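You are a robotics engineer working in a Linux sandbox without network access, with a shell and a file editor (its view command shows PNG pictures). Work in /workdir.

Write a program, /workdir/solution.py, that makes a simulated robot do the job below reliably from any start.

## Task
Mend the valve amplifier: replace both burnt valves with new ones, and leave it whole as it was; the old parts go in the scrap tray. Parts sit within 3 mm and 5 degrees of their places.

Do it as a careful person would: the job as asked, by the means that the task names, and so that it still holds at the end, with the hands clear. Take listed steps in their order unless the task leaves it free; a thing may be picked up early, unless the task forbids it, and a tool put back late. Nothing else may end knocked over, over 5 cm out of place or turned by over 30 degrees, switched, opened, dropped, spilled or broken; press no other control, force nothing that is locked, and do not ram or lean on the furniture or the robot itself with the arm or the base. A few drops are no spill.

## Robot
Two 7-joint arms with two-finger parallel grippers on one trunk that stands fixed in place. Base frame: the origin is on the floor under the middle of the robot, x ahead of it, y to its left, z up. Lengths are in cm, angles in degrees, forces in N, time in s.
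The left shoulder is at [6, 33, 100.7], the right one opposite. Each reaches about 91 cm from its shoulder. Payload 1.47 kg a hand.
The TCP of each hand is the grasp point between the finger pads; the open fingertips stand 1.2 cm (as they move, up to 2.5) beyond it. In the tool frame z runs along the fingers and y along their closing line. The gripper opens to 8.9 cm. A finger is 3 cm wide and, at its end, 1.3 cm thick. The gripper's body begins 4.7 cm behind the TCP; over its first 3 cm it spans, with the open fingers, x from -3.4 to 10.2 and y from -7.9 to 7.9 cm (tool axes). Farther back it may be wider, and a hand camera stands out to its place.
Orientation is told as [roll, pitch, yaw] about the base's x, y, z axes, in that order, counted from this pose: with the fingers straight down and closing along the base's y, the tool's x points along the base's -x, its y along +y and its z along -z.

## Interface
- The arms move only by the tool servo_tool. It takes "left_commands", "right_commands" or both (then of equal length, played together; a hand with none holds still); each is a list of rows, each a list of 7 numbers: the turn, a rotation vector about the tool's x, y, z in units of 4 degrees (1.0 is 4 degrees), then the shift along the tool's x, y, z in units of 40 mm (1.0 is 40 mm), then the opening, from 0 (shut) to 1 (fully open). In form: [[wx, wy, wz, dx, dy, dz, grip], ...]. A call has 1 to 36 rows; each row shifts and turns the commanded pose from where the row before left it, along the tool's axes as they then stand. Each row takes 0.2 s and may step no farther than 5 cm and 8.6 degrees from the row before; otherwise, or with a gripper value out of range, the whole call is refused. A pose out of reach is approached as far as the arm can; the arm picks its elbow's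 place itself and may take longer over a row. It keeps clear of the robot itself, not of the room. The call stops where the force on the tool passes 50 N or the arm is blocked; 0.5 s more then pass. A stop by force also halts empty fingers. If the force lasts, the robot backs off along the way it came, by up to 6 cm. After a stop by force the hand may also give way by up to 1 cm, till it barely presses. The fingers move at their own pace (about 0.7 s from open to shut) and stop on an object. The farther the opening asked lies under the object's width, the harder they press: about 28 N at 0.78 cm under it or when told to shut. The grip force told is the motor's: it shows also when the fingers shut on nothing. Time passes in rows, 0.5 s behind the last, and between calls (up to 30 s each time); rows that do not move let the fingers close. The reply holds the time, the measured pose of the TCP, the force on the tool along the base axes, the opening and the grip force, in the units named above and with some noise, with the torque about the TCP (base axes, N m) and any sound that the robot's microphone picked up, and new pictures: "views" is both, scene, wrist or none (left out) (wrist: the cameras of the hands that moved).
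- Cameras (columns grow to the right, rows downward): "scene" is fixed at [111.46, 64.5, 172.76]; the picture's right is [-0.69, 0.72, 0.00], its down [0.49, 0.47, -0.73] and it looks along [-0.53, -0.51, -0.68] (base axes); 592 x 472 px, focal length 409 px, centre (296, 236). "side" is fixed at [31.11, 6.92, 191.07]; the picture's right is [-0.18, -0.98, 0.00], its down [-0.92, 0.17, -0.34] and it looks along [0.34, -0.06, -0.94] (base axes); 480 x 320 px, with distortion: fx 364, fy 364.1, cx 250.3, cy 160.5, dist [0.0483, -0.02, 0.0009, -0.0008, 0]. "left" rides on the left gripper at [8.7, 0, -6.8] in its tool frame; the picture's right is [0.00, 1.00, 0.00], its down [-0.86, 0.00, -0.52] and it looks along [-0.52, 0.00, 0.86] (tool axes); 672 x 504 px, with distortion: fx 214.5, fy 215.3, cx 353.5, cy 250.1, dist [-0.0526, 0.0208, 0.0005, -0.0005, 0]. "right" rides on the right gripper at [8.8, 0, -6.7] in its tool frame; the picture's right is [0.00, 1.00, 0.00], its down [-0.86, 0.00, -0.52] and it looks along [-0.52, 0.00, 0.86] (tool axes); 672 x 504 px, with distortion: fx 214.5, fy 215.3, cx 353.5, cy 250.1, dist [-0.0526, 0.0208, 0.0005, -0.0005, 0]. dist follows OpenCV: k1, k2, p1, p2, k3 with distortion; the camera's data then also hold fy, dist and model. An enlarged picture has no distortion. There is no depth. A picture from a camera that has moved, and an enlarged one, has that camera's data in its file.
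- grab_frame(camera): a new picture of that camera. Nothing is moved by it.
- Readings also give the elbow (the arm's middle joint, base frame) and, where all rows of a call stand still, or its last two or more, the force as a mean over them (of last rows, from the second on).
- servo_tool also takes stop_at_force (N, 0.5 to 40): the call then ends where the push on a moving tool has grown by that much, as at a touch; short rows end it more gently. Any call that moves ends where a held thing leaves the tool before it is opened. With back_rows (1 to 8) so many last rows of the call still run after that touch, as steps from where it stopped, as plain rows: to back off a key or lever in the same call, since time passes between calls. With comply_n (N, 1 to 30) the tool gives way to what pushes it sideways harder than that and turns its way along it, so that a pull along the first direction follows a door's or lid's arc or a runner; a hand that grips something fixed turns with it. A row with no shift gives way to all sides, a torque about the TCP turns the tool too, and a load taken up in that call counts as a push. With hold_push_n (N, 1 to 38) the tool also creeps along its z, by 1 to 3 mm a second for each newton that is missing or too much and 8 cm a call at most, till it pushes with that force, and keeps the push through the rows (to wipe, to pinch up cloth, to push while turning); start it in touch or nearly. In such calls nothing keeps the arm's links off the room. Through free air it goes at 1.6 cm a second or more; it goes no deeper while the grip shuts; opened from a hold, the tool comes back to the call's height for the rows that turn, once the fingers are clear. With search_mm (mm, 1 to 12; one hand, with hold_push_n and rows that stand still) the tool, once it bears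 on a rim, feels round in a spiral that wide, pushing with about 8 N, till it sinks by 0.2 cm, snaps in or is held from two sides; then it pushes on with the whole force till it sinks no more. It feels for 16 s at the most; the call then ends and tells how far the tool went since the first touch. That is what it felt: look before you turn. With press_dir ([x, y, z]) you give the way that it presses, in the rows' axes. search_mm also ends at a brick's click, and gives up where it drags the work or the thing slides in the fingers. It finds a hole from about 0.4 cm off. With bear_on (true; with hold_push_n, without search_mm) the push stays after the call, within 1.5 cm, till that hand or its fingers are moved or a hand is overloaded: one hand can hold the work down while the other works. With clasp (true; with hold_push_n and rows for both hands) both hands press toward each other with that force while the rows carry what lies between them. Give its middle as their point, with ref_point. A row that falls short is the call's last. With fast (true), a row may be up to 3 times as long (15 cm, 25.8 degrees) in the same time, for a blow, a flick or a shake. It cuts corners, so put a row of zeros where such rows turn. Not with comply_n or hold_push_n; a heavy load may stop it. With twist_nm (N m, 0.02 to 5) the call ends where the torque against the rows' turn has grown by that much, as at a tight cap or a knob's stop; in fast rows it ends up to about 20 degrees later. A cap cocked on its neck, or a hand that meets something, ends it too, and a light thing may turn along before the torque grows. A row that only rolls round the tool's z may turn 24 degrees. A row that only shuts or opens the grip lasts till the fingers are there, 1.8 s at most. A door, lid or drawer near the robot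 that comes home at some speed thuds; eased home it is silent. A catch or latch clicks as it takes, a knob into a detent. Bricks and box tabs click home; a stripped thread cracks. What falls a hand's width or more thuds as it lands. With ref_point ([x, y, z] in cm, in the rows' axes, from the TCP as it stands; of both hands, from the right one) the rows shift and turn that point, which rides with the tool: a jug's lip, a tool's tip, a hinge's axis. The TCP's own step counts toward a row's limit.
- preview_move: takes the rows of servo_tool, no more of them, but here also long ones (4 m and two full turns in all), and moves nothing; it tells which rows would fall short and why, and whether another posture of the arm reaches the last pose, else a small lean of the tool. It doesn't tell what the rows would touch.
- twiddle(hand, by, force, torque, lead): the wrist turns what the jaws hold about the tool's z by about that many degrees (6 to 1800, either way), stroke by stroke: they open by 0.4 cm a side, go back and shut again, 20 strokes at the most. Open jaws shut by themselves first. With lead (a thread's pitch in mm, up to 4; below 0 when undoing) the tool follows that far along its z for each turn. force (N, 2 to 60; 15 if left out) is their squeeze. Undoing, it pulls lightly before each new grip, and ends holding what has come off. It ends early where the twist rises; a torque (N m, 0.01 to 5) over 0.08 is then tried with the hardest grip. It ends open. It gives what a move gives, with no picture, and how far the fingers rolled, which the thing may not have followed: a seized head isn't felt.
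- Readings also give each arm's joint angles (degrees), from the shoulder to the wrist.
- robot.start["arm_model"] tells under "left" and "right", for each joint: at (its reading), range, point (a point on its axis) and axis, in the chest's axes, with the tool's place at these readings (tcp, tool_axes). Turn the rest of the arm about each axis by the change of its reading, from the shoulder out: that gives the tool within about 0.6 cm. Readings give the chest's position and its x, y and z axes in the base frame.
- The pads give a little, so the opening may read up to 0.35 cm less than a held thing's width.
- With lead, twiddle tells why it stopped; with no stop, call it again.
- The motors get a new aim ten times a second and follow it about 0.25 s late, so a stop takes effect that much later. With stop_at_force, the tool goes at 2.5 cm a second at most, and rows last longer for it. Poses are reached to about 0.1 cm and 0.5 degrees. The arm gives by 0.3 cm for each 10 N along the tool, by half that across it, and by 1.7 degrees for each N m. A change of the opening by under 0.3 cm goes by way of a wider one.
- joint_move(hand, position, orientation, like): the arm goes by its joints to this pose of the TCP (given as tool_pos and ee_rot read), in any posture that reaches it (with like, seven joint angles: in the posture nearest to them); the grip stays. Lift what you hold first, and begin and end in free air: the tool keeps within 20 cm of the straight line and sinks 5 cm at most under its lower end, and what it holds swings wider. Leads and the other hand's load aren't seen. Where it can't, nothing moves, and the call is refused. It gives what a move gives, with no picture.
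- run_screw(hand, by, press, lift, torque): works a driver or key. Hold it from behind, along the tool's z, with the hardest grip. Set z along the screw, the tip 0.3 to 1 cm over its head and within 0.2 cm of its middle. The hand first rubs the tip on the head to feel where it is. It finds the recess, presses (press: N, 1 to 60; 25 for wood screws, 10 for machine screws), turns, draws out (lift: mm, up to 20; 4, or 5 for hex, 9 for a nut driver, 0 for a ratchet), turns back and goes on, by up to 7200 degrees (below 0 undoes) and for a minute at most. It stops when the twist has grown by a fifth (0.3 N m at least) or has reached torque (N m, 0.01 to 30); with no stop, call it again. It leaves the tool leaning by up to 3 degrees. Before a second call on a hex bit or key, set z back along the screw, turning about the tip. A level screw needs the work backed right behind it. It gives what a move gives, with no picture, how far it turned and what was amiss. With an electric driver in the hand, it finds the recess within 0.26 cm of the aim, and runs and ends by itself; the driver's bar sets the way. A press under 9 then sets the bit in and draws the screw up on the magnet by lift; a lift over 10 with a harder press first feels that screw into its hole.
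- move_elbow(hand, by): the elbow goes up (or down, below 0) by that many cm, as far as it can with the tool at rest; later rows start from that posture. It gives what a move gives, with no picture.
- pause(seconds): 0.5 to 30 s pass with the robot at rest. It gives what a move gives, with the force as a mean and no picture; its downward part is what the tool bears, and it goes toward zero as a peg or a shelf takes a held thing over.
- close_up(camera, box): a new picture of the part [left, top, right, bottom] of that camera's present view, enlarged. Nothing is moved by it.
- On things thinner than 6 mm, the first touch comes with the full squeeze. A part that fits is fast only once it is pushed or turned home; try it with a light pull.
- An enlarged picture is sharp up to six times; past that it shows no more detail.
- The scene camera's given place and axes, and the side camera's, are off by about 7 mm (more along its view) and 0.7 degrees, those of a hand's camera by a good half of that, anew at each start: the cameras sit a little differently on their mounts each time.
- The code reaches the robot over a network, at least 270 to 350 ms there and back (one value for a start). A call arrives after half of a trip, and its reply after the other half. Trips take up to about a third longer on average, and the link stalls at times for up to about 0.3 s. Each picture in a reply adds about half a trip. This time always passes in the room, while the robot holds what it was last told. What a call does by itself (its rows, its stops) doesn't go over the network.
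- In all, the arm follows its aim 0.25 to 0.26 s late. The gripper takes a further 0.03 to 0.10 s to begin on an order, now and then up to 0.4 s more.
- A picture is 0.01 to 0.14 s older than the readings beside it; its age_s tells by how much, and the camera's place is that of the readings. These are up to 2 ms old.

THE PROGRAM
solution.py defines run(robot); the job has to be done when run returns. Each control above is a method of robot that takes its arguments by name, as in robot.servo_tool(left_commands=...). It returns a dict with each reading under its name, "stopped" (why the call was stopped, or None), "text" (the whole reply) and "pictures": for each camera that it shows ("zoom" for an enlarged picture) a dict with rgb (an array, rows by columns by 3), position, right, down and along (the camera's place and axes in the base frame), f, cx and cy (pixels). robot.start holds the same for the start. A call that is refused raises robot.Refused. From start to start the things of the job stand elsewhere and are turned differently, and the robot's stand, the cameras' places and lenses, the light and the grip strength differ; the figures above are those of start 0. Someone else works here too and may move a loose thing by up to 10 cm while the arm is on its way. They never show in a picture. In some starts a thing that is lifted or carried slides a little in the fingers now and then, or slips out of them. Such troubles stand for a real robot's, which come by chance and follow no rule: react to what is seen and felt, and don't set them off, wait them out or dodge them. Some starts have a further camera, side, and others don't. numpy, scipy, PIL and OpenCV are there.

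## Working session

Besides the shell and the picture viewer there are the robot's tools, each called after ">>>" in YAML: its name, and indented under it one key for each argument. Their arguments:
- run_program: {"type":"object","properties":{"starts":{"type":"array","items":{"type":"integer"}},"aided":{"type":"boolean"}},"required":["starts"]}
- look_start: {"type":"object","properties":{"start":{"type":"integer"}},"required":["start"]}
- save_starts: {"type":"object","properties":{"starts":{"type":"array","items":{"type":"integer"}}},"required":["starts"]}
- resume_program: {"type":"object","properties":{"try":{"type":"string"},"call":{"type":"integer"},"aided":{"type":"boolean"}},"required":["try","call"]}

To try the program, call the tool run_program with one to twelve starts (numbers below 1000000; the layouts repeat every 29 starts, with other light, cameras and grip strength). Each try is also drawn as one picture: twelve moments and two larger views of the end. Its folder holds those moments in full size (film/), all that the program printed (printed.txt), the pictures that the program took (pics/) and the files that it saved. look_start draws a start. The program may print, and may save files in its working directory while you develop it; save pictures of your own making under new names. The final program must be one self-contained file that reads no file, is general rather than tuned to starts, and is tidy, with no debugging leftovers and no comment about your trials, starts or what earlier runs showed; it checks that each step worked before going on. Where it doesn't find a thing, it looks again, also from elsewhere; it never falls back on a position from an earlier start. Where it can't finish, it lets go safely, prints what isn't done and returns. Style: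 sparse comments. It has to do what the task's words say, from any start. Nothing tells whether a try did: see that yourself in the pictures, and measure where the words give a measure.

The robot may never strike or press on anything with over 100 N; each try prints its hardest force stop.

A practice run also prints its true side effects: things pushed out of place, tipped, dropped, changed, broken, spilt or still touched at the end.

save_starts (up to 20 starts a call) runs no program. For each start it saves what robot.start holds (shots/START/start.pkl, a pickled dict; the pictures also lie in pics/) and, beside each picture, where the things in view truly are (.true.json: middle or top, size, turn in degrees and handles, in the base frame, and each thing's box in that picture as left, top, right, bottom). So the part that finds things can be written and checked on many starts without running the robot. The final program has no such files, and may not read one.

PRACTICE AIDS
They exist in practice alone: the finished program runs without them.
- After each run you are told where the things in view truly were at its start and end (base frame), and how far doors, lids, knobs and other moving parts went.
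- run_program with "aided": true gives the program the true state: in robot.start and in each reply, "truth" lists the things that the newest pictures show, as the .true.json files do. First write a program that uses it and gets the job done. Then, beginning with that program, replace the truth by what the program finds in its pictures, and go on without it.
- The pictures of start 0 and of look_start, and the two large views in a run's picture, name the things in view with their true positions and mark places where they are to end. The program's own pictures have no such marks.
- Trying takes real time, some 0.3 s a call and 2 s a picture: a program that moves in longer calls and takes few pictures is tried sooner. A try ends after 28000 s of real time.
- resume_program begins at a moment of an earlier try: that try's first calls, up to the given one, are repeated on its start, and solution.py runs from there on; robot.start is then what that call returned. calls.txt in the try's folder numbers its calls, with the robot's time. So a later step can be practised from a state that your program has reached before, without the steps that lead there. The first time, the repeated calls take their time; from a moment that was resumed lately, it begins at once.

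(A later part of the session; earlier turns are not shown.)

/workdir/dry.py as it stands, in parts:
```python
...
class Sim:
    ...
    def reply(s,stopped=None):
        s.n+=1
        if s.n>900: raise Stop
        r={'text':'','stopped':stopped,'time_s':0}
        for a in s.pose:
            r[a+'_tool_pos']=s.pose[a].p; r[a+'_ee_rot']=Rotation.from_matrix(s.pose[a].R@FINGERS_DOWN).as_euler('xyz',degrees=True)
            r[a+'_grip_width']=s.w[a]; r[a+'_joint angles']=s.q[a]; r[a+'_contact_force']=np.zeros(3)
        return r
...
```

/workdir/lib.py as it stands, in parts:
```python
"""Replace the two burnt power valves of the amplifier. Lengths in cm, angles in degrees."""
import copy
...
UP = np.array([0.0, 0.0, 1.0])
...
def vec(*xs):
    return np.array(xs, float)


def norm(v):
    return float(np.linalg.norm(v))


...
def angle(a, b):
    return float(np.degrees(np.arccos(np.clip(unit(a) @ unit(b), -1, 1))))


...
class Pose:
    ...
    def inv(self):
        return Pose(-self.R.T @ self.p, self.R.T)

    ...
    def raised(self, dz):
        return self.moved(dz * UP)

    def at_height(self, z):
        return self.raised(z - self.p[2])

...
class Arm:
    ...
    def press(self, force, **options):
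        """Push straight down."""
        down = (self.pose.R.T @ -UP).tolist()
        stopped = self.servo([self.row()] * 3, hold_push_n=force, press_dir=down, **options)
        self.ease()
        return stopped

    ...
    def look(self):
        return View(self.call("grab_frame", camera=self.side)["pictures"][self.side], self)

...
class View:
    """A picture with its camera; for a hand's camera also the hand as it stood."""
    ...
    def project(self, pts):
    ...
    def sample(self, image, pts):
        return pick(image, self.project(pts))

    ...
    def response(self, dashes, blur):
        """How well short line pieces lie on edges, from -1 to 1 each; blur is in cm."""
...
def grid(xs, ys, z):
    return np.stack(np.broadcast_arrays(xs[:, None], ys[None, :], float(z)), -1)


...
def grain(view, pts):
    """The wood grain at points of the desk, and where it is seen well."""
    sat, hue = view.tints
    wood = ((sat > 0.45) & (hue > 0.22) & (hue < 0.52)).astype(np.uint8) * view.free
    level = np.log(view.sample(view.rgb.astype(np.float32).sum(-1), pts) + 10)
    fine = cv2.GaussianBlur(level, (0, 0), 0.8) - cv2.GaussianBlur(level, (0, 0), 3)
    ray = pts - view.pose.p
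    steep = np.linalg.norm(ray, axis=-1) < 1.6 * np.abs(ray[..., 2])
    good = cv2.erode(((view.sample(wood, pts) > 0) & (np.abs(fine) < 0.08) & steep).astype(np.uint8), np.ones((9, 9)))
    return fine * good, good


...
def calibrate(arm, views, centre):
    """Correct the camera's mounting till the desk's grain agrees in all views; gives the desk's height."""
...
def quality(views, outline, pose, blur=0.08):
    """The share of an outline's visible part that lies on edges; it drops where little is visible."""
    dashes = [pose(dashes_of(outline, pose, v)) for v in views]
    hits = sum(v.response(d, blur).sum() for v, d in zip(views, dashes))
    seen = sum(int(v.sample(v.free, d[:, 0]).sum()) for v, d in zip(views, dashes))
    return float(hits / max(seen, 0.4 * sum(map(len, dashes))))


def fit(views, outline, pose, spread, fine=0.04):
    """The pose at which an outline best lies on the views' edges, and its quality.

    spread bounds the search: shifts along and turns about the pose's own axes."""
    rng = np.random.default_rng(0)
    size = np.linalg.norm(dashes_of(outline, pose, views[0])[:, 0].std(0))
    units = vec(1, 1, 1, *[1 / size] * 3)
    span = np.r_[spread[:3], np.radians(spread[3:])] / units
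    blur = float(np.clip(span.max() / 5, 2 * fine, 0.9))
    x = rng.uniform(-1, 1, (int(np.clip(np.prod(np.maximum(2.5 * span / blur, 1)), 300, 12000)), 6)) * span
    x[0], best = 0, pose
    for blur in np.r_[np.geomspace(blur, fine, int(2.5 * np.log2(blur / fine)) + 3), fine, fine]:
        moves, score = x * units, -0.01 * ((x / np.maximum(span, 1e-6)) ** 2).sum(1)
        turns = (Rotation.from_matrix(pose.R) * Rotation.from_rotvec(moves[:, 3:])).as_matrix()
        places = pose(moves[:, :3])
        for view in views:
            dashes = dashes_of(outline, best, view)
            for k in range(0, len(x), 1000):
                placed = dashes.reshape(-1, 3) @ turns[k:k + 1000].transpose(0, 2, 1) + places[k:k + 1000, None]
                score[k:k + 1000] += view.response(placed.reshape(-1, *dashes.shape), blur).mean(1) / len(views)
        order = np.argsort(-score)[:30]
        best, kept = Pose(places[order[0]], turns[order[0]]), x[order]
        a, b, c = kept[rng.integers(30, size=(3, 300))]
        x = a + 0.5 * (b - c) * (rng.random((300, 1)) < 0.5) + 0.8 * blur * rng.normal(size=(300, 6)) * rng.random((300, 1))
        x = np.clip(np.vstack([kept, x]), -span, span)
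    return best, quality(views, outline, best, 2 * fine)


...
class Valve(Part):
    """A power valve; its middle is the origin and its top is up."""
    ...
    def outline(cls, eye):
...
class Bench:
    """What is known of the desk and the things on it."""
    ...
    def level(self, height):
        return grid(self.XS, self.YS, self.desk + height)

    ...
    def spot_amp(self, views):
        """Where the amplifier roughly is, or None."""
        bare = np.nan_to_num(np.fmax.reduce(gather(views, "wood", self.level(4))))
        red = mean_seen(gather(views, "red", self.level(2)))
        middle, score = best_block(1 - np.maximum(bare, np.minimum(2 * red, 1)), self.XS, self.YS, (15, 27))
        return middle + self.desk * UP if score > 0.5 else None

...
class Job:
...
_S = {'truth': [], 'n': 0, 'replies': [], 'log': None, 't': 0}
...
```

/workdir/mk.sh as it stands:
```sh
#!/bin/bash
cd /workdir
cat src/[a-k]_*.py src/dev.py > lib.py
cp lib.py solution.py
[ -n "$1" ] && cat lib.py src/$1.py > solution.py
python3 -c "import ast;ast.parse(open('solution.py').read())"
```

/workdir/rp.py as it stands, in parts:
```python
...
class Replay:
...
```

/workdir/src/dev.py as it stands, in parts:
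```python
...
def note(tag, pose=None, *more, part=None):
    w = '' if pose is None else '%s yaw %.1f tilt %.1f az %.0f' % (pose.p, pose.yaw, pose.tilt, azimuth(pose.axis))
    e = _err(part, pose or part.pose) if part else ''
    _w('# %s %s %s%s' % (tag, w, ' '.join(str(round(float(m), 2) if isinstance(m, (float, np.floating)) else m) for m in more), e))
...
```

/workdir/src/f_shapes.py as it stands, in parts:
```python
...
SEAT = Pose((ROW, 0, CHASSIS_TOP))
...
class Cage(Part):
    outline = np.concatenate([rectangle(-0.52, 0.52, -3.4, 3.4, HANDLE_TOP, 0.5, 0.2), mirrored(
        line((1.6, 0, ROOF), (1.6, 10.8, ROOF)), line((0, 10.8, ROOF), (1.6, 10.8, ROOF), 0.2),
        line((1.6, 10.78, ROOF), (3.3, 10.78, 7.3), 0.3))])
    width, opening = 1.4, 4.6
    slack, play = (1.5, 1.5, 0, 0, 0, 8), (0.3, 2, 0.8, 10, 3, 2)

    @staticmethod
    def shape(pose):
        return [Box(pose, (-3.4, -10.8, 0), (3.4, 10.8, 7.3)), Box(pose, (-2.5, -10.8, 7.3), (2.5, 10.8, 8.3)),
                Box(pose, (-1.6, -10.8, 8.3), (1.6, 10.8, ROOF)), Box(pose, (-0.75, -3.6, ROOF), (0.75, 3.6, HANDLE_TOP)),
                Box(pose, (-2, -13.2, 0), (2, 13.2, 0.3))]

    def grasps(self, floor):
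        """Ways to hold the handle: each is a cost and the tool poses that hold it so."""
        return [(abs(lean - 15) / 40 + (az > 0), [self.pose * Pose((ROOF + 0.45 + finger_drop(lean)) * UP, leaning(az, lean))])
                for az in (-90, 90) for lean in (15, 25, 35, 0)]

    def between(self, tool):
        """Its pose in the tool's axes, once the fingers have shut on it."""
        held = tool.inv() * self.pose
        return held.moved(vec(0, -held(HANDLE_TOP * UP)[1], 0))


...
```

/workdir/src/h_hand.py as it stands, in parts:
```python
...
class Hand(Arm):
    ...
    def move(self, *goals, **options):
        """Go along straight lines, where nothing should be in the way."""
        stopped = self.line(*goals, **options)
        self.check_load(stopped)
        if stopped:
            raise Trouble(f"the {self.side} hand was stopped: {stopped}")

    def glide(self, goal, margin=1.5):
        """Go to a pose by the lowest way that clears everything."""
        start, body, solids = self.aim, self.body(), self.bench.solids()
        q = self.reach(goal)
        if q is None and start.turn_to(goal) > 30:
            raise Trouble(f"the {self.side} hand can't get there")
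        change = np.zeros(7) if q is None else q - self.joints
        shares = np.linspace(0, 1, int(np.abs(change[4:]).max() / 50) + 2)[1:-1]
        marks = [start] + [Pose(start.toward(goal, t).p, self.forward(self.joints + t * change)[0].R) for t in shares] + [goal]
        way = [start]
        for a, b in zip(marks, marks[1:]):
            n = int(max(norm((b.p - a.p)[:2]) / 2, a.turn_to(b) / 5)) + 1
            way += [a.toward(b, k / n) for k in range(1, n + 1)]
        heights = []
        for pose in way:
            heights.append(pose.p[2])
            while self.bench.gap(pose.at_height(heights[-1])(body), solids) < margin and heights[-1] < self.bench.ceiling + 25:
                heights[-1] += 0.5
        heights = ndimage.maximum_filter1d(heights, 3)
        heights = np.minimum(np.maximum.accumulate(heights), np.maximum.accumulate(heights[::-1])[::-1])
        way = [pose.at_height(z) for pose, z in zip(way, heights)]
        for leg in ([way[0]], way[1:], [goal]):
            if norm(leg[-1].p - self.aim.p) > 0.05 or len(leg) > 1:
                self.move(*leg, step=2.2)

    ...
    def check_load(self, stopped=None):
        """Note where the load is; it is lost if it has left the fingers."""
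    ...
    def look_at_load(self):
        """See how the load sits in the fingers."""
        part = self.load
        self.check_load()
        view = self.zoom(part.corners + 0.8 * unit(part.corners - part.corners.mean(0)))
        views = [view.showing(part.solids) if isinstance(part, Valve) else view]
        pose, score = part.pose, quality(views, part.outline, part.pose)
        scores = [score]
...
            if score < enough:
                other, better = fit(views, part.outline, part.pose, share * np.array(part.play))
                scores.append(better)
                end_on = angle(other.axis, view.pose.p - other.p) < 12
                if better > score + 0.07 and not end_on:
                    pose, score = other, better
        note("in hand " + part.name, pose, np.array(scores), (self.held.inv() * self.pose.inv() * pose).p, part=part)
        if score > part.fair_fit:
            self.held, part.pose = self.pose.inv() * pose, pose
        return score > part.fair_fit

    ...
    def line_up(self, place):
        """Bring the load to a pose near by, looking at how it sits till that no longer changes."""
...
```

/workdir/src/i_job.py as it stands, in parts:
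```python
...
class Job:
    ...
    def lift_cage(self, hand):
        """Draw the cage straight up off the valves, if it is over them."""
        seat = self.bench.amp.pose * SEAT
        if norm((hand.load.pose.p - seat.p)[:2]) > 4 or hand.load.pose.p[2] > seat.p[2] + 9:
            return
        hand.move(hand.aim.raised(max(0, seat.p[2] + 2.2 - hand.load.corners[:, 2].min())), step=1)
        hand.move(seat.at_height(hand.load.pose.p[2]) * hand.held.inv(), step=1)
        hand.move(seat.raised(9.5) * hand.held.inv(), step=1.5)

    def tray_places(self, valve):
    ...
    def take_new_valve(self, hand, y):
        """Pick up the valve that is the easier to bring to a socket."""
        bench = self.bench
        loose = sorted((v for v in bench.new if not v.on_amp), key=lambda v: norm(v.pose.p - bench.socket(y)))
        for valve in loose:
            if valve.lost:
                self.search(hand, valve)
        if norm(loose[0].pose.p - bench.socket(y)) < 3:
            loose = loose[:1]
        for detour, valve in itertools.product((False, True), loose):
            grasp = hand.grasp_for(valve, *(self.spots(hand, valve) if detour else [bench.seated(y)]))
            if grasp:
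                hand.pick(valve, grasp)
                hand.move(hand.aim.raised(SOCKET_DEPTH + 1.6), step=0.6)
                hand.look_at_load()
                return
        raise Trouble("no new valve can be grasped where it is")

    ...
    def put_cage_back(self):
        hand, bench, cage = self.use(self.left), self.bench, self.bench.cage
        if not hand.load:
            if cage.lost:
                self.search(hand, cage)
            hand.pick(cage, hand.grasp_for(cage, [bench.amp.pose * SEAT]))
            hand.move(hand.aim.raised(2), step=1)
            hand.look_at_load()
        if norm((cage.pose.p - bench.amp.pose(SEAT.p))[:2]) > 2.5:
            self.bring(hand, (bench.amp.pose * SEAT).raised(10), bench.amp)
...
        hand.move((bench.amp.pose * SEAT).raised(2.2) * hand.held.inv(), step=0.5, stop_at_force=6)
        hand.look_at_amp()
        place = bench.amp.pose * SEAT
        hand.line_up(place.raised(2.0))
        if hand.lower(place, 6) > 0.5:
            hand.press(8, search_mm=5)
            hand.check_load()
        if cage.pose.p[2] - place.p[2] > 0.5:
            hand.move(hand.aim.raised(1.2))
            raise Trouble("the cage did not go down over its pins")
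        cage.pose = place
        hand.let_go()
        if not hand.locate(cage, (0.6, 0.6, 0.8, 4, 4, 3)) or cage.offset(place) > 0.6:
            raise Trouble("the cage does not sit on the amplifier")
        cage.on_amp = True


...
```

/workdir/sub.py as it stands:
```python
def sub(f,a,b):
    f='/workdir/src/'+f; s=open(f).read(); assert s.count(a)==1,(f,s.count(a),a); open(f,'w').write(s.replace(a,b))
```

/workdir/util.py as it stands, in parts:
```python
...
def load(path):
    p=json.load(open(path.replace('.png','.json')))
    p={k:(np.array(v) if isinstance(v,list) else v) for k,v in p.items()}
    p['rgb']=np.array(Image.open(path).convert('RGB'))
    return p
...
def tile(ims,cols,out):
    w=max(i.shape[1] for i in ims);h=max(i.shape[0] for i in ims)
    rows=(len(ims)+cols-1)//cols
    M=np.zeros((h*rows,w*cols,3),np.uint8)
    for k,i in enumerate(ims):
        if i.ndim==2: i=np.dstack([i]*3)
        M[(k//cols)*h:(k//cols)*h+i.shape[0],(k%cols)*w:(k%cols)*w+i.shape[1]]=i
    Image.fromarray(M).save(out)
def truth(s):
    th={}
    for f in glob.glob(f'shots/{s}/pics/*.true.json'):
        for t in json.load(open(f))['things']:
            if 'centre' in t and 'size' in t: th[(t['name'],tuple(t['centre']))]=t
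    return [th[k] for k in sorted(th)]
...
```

>>> save_starts:
  starts: [40,41,42,43,44,45,46,47,48,49,50,51,52,53,54,55,56,57,58,59]

```text
shots/40: start.pkl, pics/000_scene.true.json, pics/000_right.true.json, pics/000_left.true.json, pics/000_side.true.json
shots/41: start.pkl, pics/000_scene.true.json, pics/000_right.true.json, pics/000_left.true.json, pics/000_side.true.json
shots/42: start.pkl, pics/000_scene.true.json, pics/000_right.true.json, pics/000_left.true.json, pics/000_side.true.json
shots/43: start.pkl, pics/000_scene.true.json, pics/000_right.true.json, pics/000_left.true.json, pics/000_side.true.json
shots/44: start.pkl, pics/000_scene.true.json, pics/000_right.true.json, pics/000_left.true.json, pics/000_side.true.json
shots/45: start.pkl, pics/000_scene.true.json, pics/000_right.true.json, pics/000_left.true.json, pics/000_side.true.json
shots/46: start.pkl, pics/000_scene.true.json, pics/000_right.true.json, pics/000_left.true.json, pics/000_side.true.json
shots/47: start.pkl, pics/000_scene.true.json, pics/000_right.true.json, pics/000_left.true.json, pics/000_side.true.json
shots/48: start.pkl, pics/000_scene.true.json, pics/000_right.true.json, pics/000_left.true.json, pics/000_side.true.json
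shots/49: start.pkl, pics/000_scene.true.json, pics/000_right.true.json, pics/000_left.true.json, pics/000_side.true.json
shots/50: start.pkl, pics/000_scene.true.json, pics/000_right.true.json, pics/000_left.true.json, pics/000_side.true.json
shots/51: start.pkl, pics/000_scene.true.json, pics/000_right.true.json, pics/000_left.true.json, pics/000_side.true.json
shots/52: start.pkl, pics/000_scene.true.json, pics/000_right.true.json, pics/000_left.true.json, pics/000_side.true.json
shots/53: start.pkl, pics/000_scene.true.json, pics/000_right.true.json, pics/000_left.true.json, pics/000_side.true.json
shots/54: start.pkl, pics/000_scene.true.json, pics/000_right.true.json, pics/000_left.true.json, pics/000_side.true.json
shots/55: start.pkl, pics/000_scene.true.json, pics/000_right.true.json, pics/000_left.true.json, pics/000_side.true.json
shots/56: start.pkl, pics/000_scene.true.json, pics/000_right.true.json, pics/000_left.true.json, pics/000_side.true.json
shots/57: start.pkl, pics/000_scene.true.json, pics/000_right.true.json, pics/000_left.true.json, pics/000_side.true.json
shots/58: start.pkl, pics/000_scene.true.json, pics/000_right.true.json, pics/000_left.true.json, pics/000_side.true.json
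shots/59: start.pkl, pics/000_scene.true.json, pics/000_right.true.json, pics/000_left.true.json, pics/000_side.true.json
```

>>> save_starts:
  starts: [60,61,62,63,64,65,66,67,68,69,70,71,72,73,74,75,76,77,78,79]

```text
shots/60: start.pkl, pics/000_scene.true.json, pics/000_right.true.json, pics/000_left.true.json, pics/000_side.true.json
shots/61: start.pkl, pics/000_scene.true.json, pics/000_right.true.json, pics/000_left.true.json, pics/000_side.true.json
shots/62: start.pkl, pics/000_scene.true.json, pics/000_right.true.json, pics/000_left.true.json, pics/000_side.true.json
shots/63: start.pkl, pics/000_scene.true.json, pics/000_right.true.json, pics/000_left.true.json, pics/000_side.true.json
shots/64: start.pkl, pics/000_scene.true.json, pics/000_right.true.json, pics/000_left.true.json, pics/000_side.true.json
shots/65: start.pkl, pics/000_scene.true.json, pics/000_right.true.json, pics/000_left.true.json, pics/000_side.true.json
shots/66: start.pkl, pics/000_scene.true.json, pics/000_right.true.json, pics/000_left.true.json, pics/000_side.true.json
shots/67: start.pkl, pics/000_scene.true.json, pics/000_right.true.json, pics/000_left.true.json, pics/000_side.true.json
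shots/68: start.pkl, pics/000_scene.true.json, pics/000_right.true.json, pics/000_left.true.json, pics/000_side.true.json
shots/69: start.pkl, pics/000_scene.true.json, pics/000_right.true.json, pics/000_left.true.json, pics/000_side.true.json
shots/70: start.pkl, pics/000_scene.true.json, pics/000_right.true.json, pics/000_left.true.json, pics/000_side.true.json
shots/71: start.pkl, pics/000_scene.true.json, pics/000_right.true.json, pics/000_left.true.json, pics/000_side.true.json
shots/72: start.pkl, pics/000_scene.true.json, pics/000_right.true.json, pics/000_left.true.json, pics/000_side.true.json
shots/73: start.pkl, pics/000_scene.true.json, pics/000_right.true.json, pics/000_left.true.json, pics/000_side.true.json
shots/74: start.pkl, pics/000_scene.true.json, pics/000_right.true.json, pics/000_left.true.json, pics/000_side.true.json
shots/75: start.pkl, pics/000_scene.true.json, pics/000_right.true.json, pics/000_left.true.json, pics/000_side.true.json
shots/76: start.pkl, pics/000_scene.true.json, pics/000_right.true.json, pics/000_left.true.json, pics/000_side.true.json
shots/77: start.pkl, pics/000_scene.true.json, pics/000_right.true.json, pics/000_left.true.json, pics/000_side.true.json
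shots/78: start.pkl, pics/000_scene.true.json, pics/000_right.true.json, pics/000_left.true.json, pics/000_side.true.json
shots/79: start.pkl, pics/000_scene.true.json, pics/000_right.true.json, pics/000_left.true.json, pics/000_side.true.json
```

```bash
cd /workdir && python3 - <<'E'
from sub import sub
sub('f_shapes.py','(0.3, 2, 0.8, 10, 3, 2)','(0.15, 1.5, 1.6, 8, 1, 1)')
sub('f_shapes.py','ROOF + 0.45 + finger_drop','ROOF + 0.3 + finger_drop')
sub('h_hand.py','''        pose, score = part.pose, quality(views, part.outline, part.pose)
        scores = [score]
        for share, enough in ((0.25, 1.0), (1, 0.7), (2, 0.55)):
            if score < enough:
                other, better = fit(views, part.outline, part.pose, share * np.array(part.play))
                scores.append(better)
                end_on = angle(other.axis, view.pose.p - other.p) < 12
                if better > score + 0.07 and not end_on:
                    pose, score = other, better
''','''        # The pose known so far gets a head start.
        pose, score = part.pose, quality(views, part.outline, part.pose) + 0.07
        scores = [score - 0.07]
        for share, enough in ((0.25, 1.0), (1, 0.8), (2, 0.62)):
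            if score < enough:
                other, its_score = fit(views, part.outline, part.pose, share * np.array(part.play))
                scores.append(its_score)
                end_on = angle(other.axis, view.pose.p - other.p) < 12
                if its_score > score and not end_on:
                    pose, score = other, its_score
''')
sub('h_hand.py','''        self.check_load(stopped)
        note("lowered"''','''        self.check_load(stopped)
        if abs(self.load.pose.p[2] - place.p[2]) > 0.5:
            self.look_at_load()
        note("lowered"''')
sub('h_hand.py','''    def glide(self, goal, margin=1.5):
        """Go to a pose by the lowest way that clears everything."""
        start, body, solids = self.aim, self.body(), self.bench.solids()
''','''    def glide(self, goal):
        """Go to a pose by the lowest way that clears everything."""
        start, body, solids = self.aim, self.body(), self.bench.solids()
        margin = 2.2 if self.load else 1.5
''')
sub('i_job.py','''        hand.move(seat.raised(9.5) * hand.held.inv(), step=1.5)
''','''        hand.move(seat.raised(10.3) * hand.held.inv(), step=1.5)
        hand.look_at_load()
''')
sub('i_job.py','''        hand.move(seat.at_height(hand.load.pose.p[2]) * hand.held.inv(), step=1)
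''','''        hand.look_at_load()
        hand.move(seat.at_height(hand.load.pose.p[2]) * hand.held.inv(), step=1)
''')
sub('i_job.py','''.raised(10), bench.amp)''','''.raised(10.3), bench.amp)''')
sub('i_job.py','''hand.line_up((bench.amp.pose * SEAT).raised(9.5))''','''hand.line_up((bench.amp.pose * SEAT).raised(9.8))''')
sub('i_job.py','''            hand.press(8, search_mm=5)
            hand.check_load()''','''            hand.press(8, search_mm=5)
            hand.look_at_load()''')
E
./mk.sh
```

```text
(no output)
```

```bash
cd /workdir && cat > /tmp/a.py <<'E'
import sys; sys.path.insert(0,'/workdir')
from lib import *
import util,pickle
rows=[]; bad=[]
for n in range(80):
    st=pickle.load(open(f'shots/{n}/start.pkl','rb')); T=util.truth(n); c=[t for t in T if t['name']=='valve cage'][0]['centre']; A=vec(c[0]+3.2,c[1],75)
    V={k:View(p) for k,p in st['pictures'].items()}
    b=Bench(); e=[]
    for keys in (list(V),[k for k in V if k!='side']):
        m=b.spot_amp([V[k] for k in keys]); e.append(None if m is None else round(norm(m-A),1))
    if None in e or max(e)>3: bad.append((n,'side' in V,e))
    for k in ('left','right'):
        v=V[k]; pts=grid(A[0]+np.arange(10,25,.5),A[1]+np.arange(-34,30,.5),75).reshape(-1,3); uv=v.project(pts)
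        ok=(uv[:,0]>0)&(uv[:,0]<670)&(uv[:,1]>0)&(uv[:,1]<280)
        if ok.sum()>200:
            rgb=np.median(v.sample(v.rgb,pts[ok]),0); sat,hue=[np.median(v.sample(t,pts[ok])) for t in v.tints]
            rows.append((n,k=='left',*rgb,sat,hue,*v.wood_tint,v.sample(v.wood,pts[ok]).mean()))
a=np.array(rows); print(len(a),bad)
np.set_printoptions(linewidth=200)
for col,nm in ((2,'R'),(5,'sat'),(6,'hue'),(10,'wood')):
    o=np.argsort(a[:,col]); print(nm); print(a[np.r_[o[:4],o[-4:]]] if col!=10 else a[o[:8]])
E
python3 /tmp/a.py
```

```text
65 [(27, True, [0.9, 3.2])]
R
[[ 73.     1.    75.    47.    30.     0.54   0.35   0.83   0.39 176.     0.4 ]
 [ 24.     0.    90.    51.    19.     0.57   0.37   0.83   0.38 132.     0.44]
 [ 19.     1.    95.    56.    31.     0.52   0.36   0.8    0.39 170.     0.44]
 [ 55.     1.    95.5   61.    43.     0.48   0.33   0.8    0.4  206.     0.38]
 [ 52.     1.   209.   100.    30.     0.83   0.38   0.82   0.37 205.     0.91]
 [ 61.     1.   216.   107.    33.     0.81   0.4    0.82   0.39 205.     0.86]
 [ 77.     0.   226.   115.    39.     0.69   0.39   0.82   0.37 201.     0.52]
 [  7.     0.   230.   108.    35.     0.81   0.37   0.81   0.36 190.     0.88]]
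sat
[[ 55.     1.    95.5   61.    43.     0.48   0.33   0.8    0.4  206.     0.38]
 [ 19.     1.    95.    56.    31.     0.52   0.36   0.8    0.39 170.     0.44]
 [ 47.     0.   162.5   96.    40.     0.53   0.37   0.81   0.38 196.     0.43]
 [ 45.     1.   160.   104.    36.     0.53   0.39   0.82   0.39 205.     0.46]
 [ 65.     0.   196.5   90.    30.     0.83   0.36   0.83   0.36 195.     0.81]
 [ 52.     1.   209.   100.    30.     0.83   0.38   0.82   0.37 205.     0.91]
 [  3.     1.   170.    78.    24.     0.83   0.37   0.82   0.37 187.     0.84]
 [ 23.     0.   151.    72.    20.     0.83   0.38   0.82   0.37 162.     0.92]]
hue
[[ 55.     1.    95.5   61.    43.     0.48   0.33   0.8    0.4  206.     0.38]
 [  8.     1.   172.5  100.    31.     0.66   0.35   0.84   0.34 182.     0.56]
 [ 73.     1.    75.    47.    30.     0.54   0.35   0.83   0.39 176.     0.4 ]
 [ 34.     0.   196.5   94.    31.     0.72   0.36   0.84   0.35 196.     0.56]
 [ 76.     1.   207.5  108.    34.     0.77   0.41   0.81   0.4  190.     0.55]
 [ 32.     0.   184.   100.    35.     0.77   0.41   0.79   0.4  181.     0.71]
 [ 64.     1.   170.5  107.    35.     0.61   0.42   0.81   0.41 194.     0.49]
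 [ 35.     0.   116.    64.    22.     0.76   0.43   0.78   0.43 140.     0.61]]
wood
[[ 55.     1.    95.5   61.    43.     0.48   0.33   0.8    0.4  206.     0.38]
 [ 73.     1.    75.    47.    30.     0.54   0.35   0.83   0.39 176.     0.4 ]
 [ 47.     0.   162.5   96.    40.     0.53   0.37   0.81   0.38 196.     0.43]
 [ 19.     1.    95.    56.    31.     0.52   0.36   0.8    0.39 170.     0.44]
 [ 24.     0.    90.    51.    19.     0.57   0.37   0.83   0.38 132.     0.44]
 [ 68.     0.   121.    75.    27.     0.54   0.39   0.82   0.39 178.     0.46]
 [ 45.     1.   160.   104.    36.     0.53   0.39   0.82   0.39 205.     0.46]
 [ 64.     0.   204.   113.    38.     0.56   0.4    0.82   0.38 191.     0.47]]
```

```bash
cd /workdir && cat > /tmp/a.py <<'E'
import sys; sys.path.insert(0,'/workdir')
from lib import *
import util,pickle
rows=[]
for n in range(80):
    st=pickle.load(open(f'shots/{n}/start.pkl','rb'))
    for k in ('left','right'):
        v=View(st['pictures'][k]); sat,hue=v.tints; m=(sat>0.6)&(hue>0.25)&(hue<0.8)&(v.rgb[...,0]>60)
        rows.append((np.median(v.rgb[m][:,1]) if m.sum()>1000 else 0,n,k,m.mean(),v.rgb))
rows.sort(key=lambda r:r[0]); rows=[r for r in rows if r[0]>0]
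print([(int(r[0]),r[1],r[2][0]) for r in rows[:8]+rows[-16:]])
util.tile([cv2.resize(r[4],None,fx=.4,fy=.4,interpolation=cv2.INTER_AREA) for r in rows[:4]+rows[-8:]],4,'v/m1.png')
E
python3 /tmp/a.py
```

```text
[(64, 24, 'r'), (78, 23, 'r'), (78, 35, 'r'), (80, 72, 'l'), (80, 76, 'r'), (81, 25, 'r'), (81, 47, 'l'), (82, 43, 'r'), (116, 11, 'l'), (116, 15, 'l'), (116, 42, 'l'), (118, 10, 'l'), (118, 50, 'l'), (120, 16, 'l'), (120, 56, 'r'), (122, 58, 'l'), (122, 69, 'l'), (125, 29, 'r'), (127, 7, 'r'), (127, 62, 'l'), (129, 15, 'r'), (129, 71, 'l'), (135, 29, 'l'), (153, 58, 'r')]
```

View /workdir/v/m1.png

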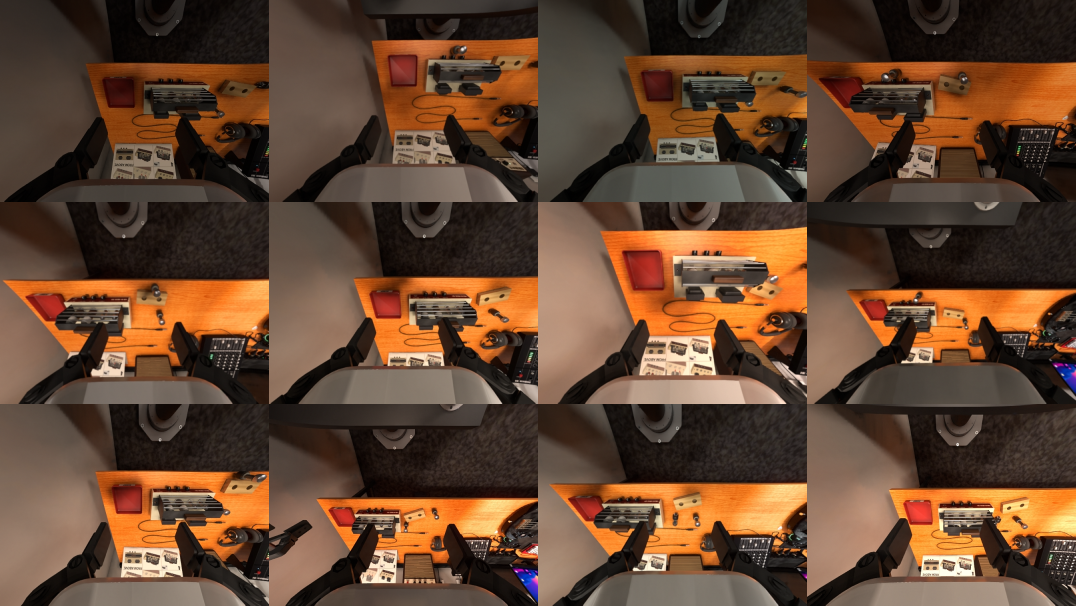

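```bash
cd /workdir && python3 - <<'E'
from sub import sub
sub('d_cal.py','''    sat, hue = view.tints
    wood = ((sat > 0.45) & (hue > 0.22) & (hue < 0.52)).astype(np.uint8) * view.free
''','''    wood = view.wood.astype(np.uint8) * view.free
''')
sub('e_fit.py','''def fit(views, outline, pose, spread, fine=0.04):''','''def scan(views, outline, pts, blur=0.22):
    """How well the outline of an upright round thing fits at each of many places."""
    total, count = np.zeros(len(pts)), np.zeros(len(pts))
    for view in views:
        ray = view.pose.p - pts
        far = np.hypot(ray[:, 0], ray[:, 1]) + 1e-6
        seen = (view.sample(view.free, pts) > 0) & (ray @ view.pose.axis < -5) & (far < 1.5 * ray[:, 2])
        for band in np.unique(far[seen] // 6):
            here = seen & (far // 6 == band)
            dashes = outline(vec(far[here].mean(), 0, ray[here, 2].mean()))
            turns = Rotation.from_rotvec(np.outer(np.arctan2(ray[here, 1], ray[here, 0]), UP)).as_matrix()
            placed = dashes.reshape(-1, 3) @ turns.transpose(0, 2, 1) + pts[here, None]
            total[here] += view.response(placed.reshape(-1, *dashes.shape), blur).mean(1)
        count += seen
    return total / np.maximum(count, 2)


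def fit(views, outline, pose, spread, fine=0.04):''')
E
./mk.sh; cat > fp.py <<'E'
import lib,rp,pickle,util,sys,time,glob
from lib import *
lib._S['path']='/tmp/fp.log'
def expose(rgb,g):
    if g==1: return rgb
    return np.clip(rgb*g,0,255).astype(np.uint8)
def surveys(run,gain=1,most=10):
    rb=rp.Replay(run); job=Job(rb); V={job.left:[],job.right:[]}
    for i in sorted(rb.file):
        n,k,r=rb.replies[i]
        if n!='grab_frame' or sum(map(len,V.values()))>=most: break
        h=job.left if k['camera']=='left' else job.right
        h.readings.update({a:b for a,b in rb.replies[i-1][2].items() if a.startswith(('left_','right_'))}); r=rb.reply(i); h.readings.update({a:b for a,b in r.items() if a.startswith(('left_','right_'))})
        p=r['pictures'][h.side]; V[h].append(View(dict(p,rgb=expose(p['rgb'],gain)),h))
    n=int(run.split('start')[1])%29; T=util.truth(n); c=[t for t in T if t['name']=='valve cage'][0]['centre']
    return job,V,vec(c[0]+3.2,c[1],75),[t for t in T if t['name']=='power valve']
E
cat > /tmp/a.py <<'E'
import sys; sys.path.insert(0,'/workdir')
from fp import *
for run in sys.argv[1:]:
    job,V,A,T=surveys('runs/'+run); b=job.bench; s=run
    for h in (job.right,job.left):
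        if V[h]: b.desk=calibrate(h,V[h],A); s+=' %.2f %s'%(b.desk,h.camera.p)
    if not V[job.left]: print(s); continue
    both=V[job.left]+V[job.right]; t=time.time()
    g=b.level(4.5); m=(np.linalg.norm((g-A)[...,:2],axis=-1)<55)&(g[...,0]>A[0]-18)&(g[...,0]<A[0]+25)&(g[...,1]>A[1]-38); S=np.zeros(m.shape); S[m]=scan(both,Valve.outline,g[m])
    pk=(S==ndimage.maximum_filter(S,7))&m; o=np.argsort(-S[pk])[:6]
    print(s,'%.1fs'%(time.time()-t),' '.join('%.2f%s'%(v,'*' if min(norm((p-x['centre'])[:2]) for x in T)<1 else str((p-A)[:2].round())) for v,p in zip(S[pk][o],g[pk][o])),[x['tilt'] for x in T])
E
(python3 /tmp/a.py 019_start58 019_start102 019_start104 019_start109 019_start111 > /tmp/d1.txt 2>&1 & python3 /tmp/a.py 019_start115 018_start1 018_start27 018_start36 018_start52 >/tmp/d2.txt 2>&1; wait); cat /tmp/d1.txt /tmp/d2.txt; grep -h '# desk' runs/019_start104/log.txt runs/018_start1/log.txt
```

```text
019_start58 74.94 [ 7.88  0.31 -6.41]
019_start102 75.09 [ 8.47  0.31 -6.98] 75.05 [ 8.44 -0.23 -5.66] 11.9s 0.51* 0.37* 0.25[20. 50.] 0.20[19. 40.] 0.18[-8. 35.] 0.18[20. 47.] [0, 0]
019_start104 75.05 [ 8.63  0.13 -7.1 ] 75.00 [ 8.53  0.1  -6.72] 15.7s 0.55* 0.42* 0.19[20. 50.] 0.19[19. 40.] 0.17[18. 47.] 0.17[20. 47.] [0, 0]
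019_start109 75.05 [ 8.61 -0.54 -6.84] 74.93 [ 8.36  0.19 -6.5 ] 5.5s 0.65* 0.56* 0.22[20. 50.] 0.20[19. 40.] 0.19[22. 44.] 0.18[18. 52.] [0, 0]
019_start111 74.92 [ 8.84  0.1  -7.43] 74.95 [ 9.13  0.44 -7.02] 4.5s 0.49* 0.25[20. 50.] 0.18[19. 40.] 0.18[6. 6.] 0.17[-15.  32.] 0.17[22. 44.] [92, 0]
019_start115 75.02 [ 8.87 -0.11 -7.39] 74.96 [ 8.74  0.02 -6.82] 9.5s 0.55* 0.51* 0.25[20. 50.] 0.19[-4. 40.] 0.18[18. 43.] 0.18[19. 40.] [0, 0]
018_start1 75.06 [ 8.73 -0.27 -6.95] 74.97 [ 8.64 -0.23 -6.73] 7.7s 0.54* 0.49* 0.25[20. 50.] 0.21[-6. 28.] 0.20[21. 47.] 0.19[19. 40.] [0, 0]
018_start27 75.05 [ 8.57 -0.01 -7.14] 74.98 [ 8.44 -0.13 -6.32] 9.9s 0.60* 0.21[-7. 46.] 0.21[20. 50.] 0.20[20. 47.] 0.20[19. 40.] 0.18[-13.  37.] [0, 92]
018_start36 75.18 [ 8.91 -0.22 -7.82] 75.07 [ 9.08  0.04 -6.74] 4.3s 0.55* 0.49* 0.22[17. 51.] 0.20[19. 50.] 0.20[20. 48.] 0.19[20. 42.] [0, 0]
018_start52 74.90 [ 9.12  0.39 -7.  ] 75.16 [ 8.65  0.32 -6.83] 4.3s 0.52* 0.41* 0.23[22. 49.] 0.22[18. 50.] 0.20[21. 42.] 0.18[21. 38.] [0, 0]
# desk  75.05 4 [ 8.63  0.14 -7.08]
# desk  74.99 6 [ 8.53  0.1  -6.72]
# desk  75.06 4 [ 8.73 -0.27 -6.94]
# desk  74.97 6 [ 8.64 -0.23 -6.73]
```

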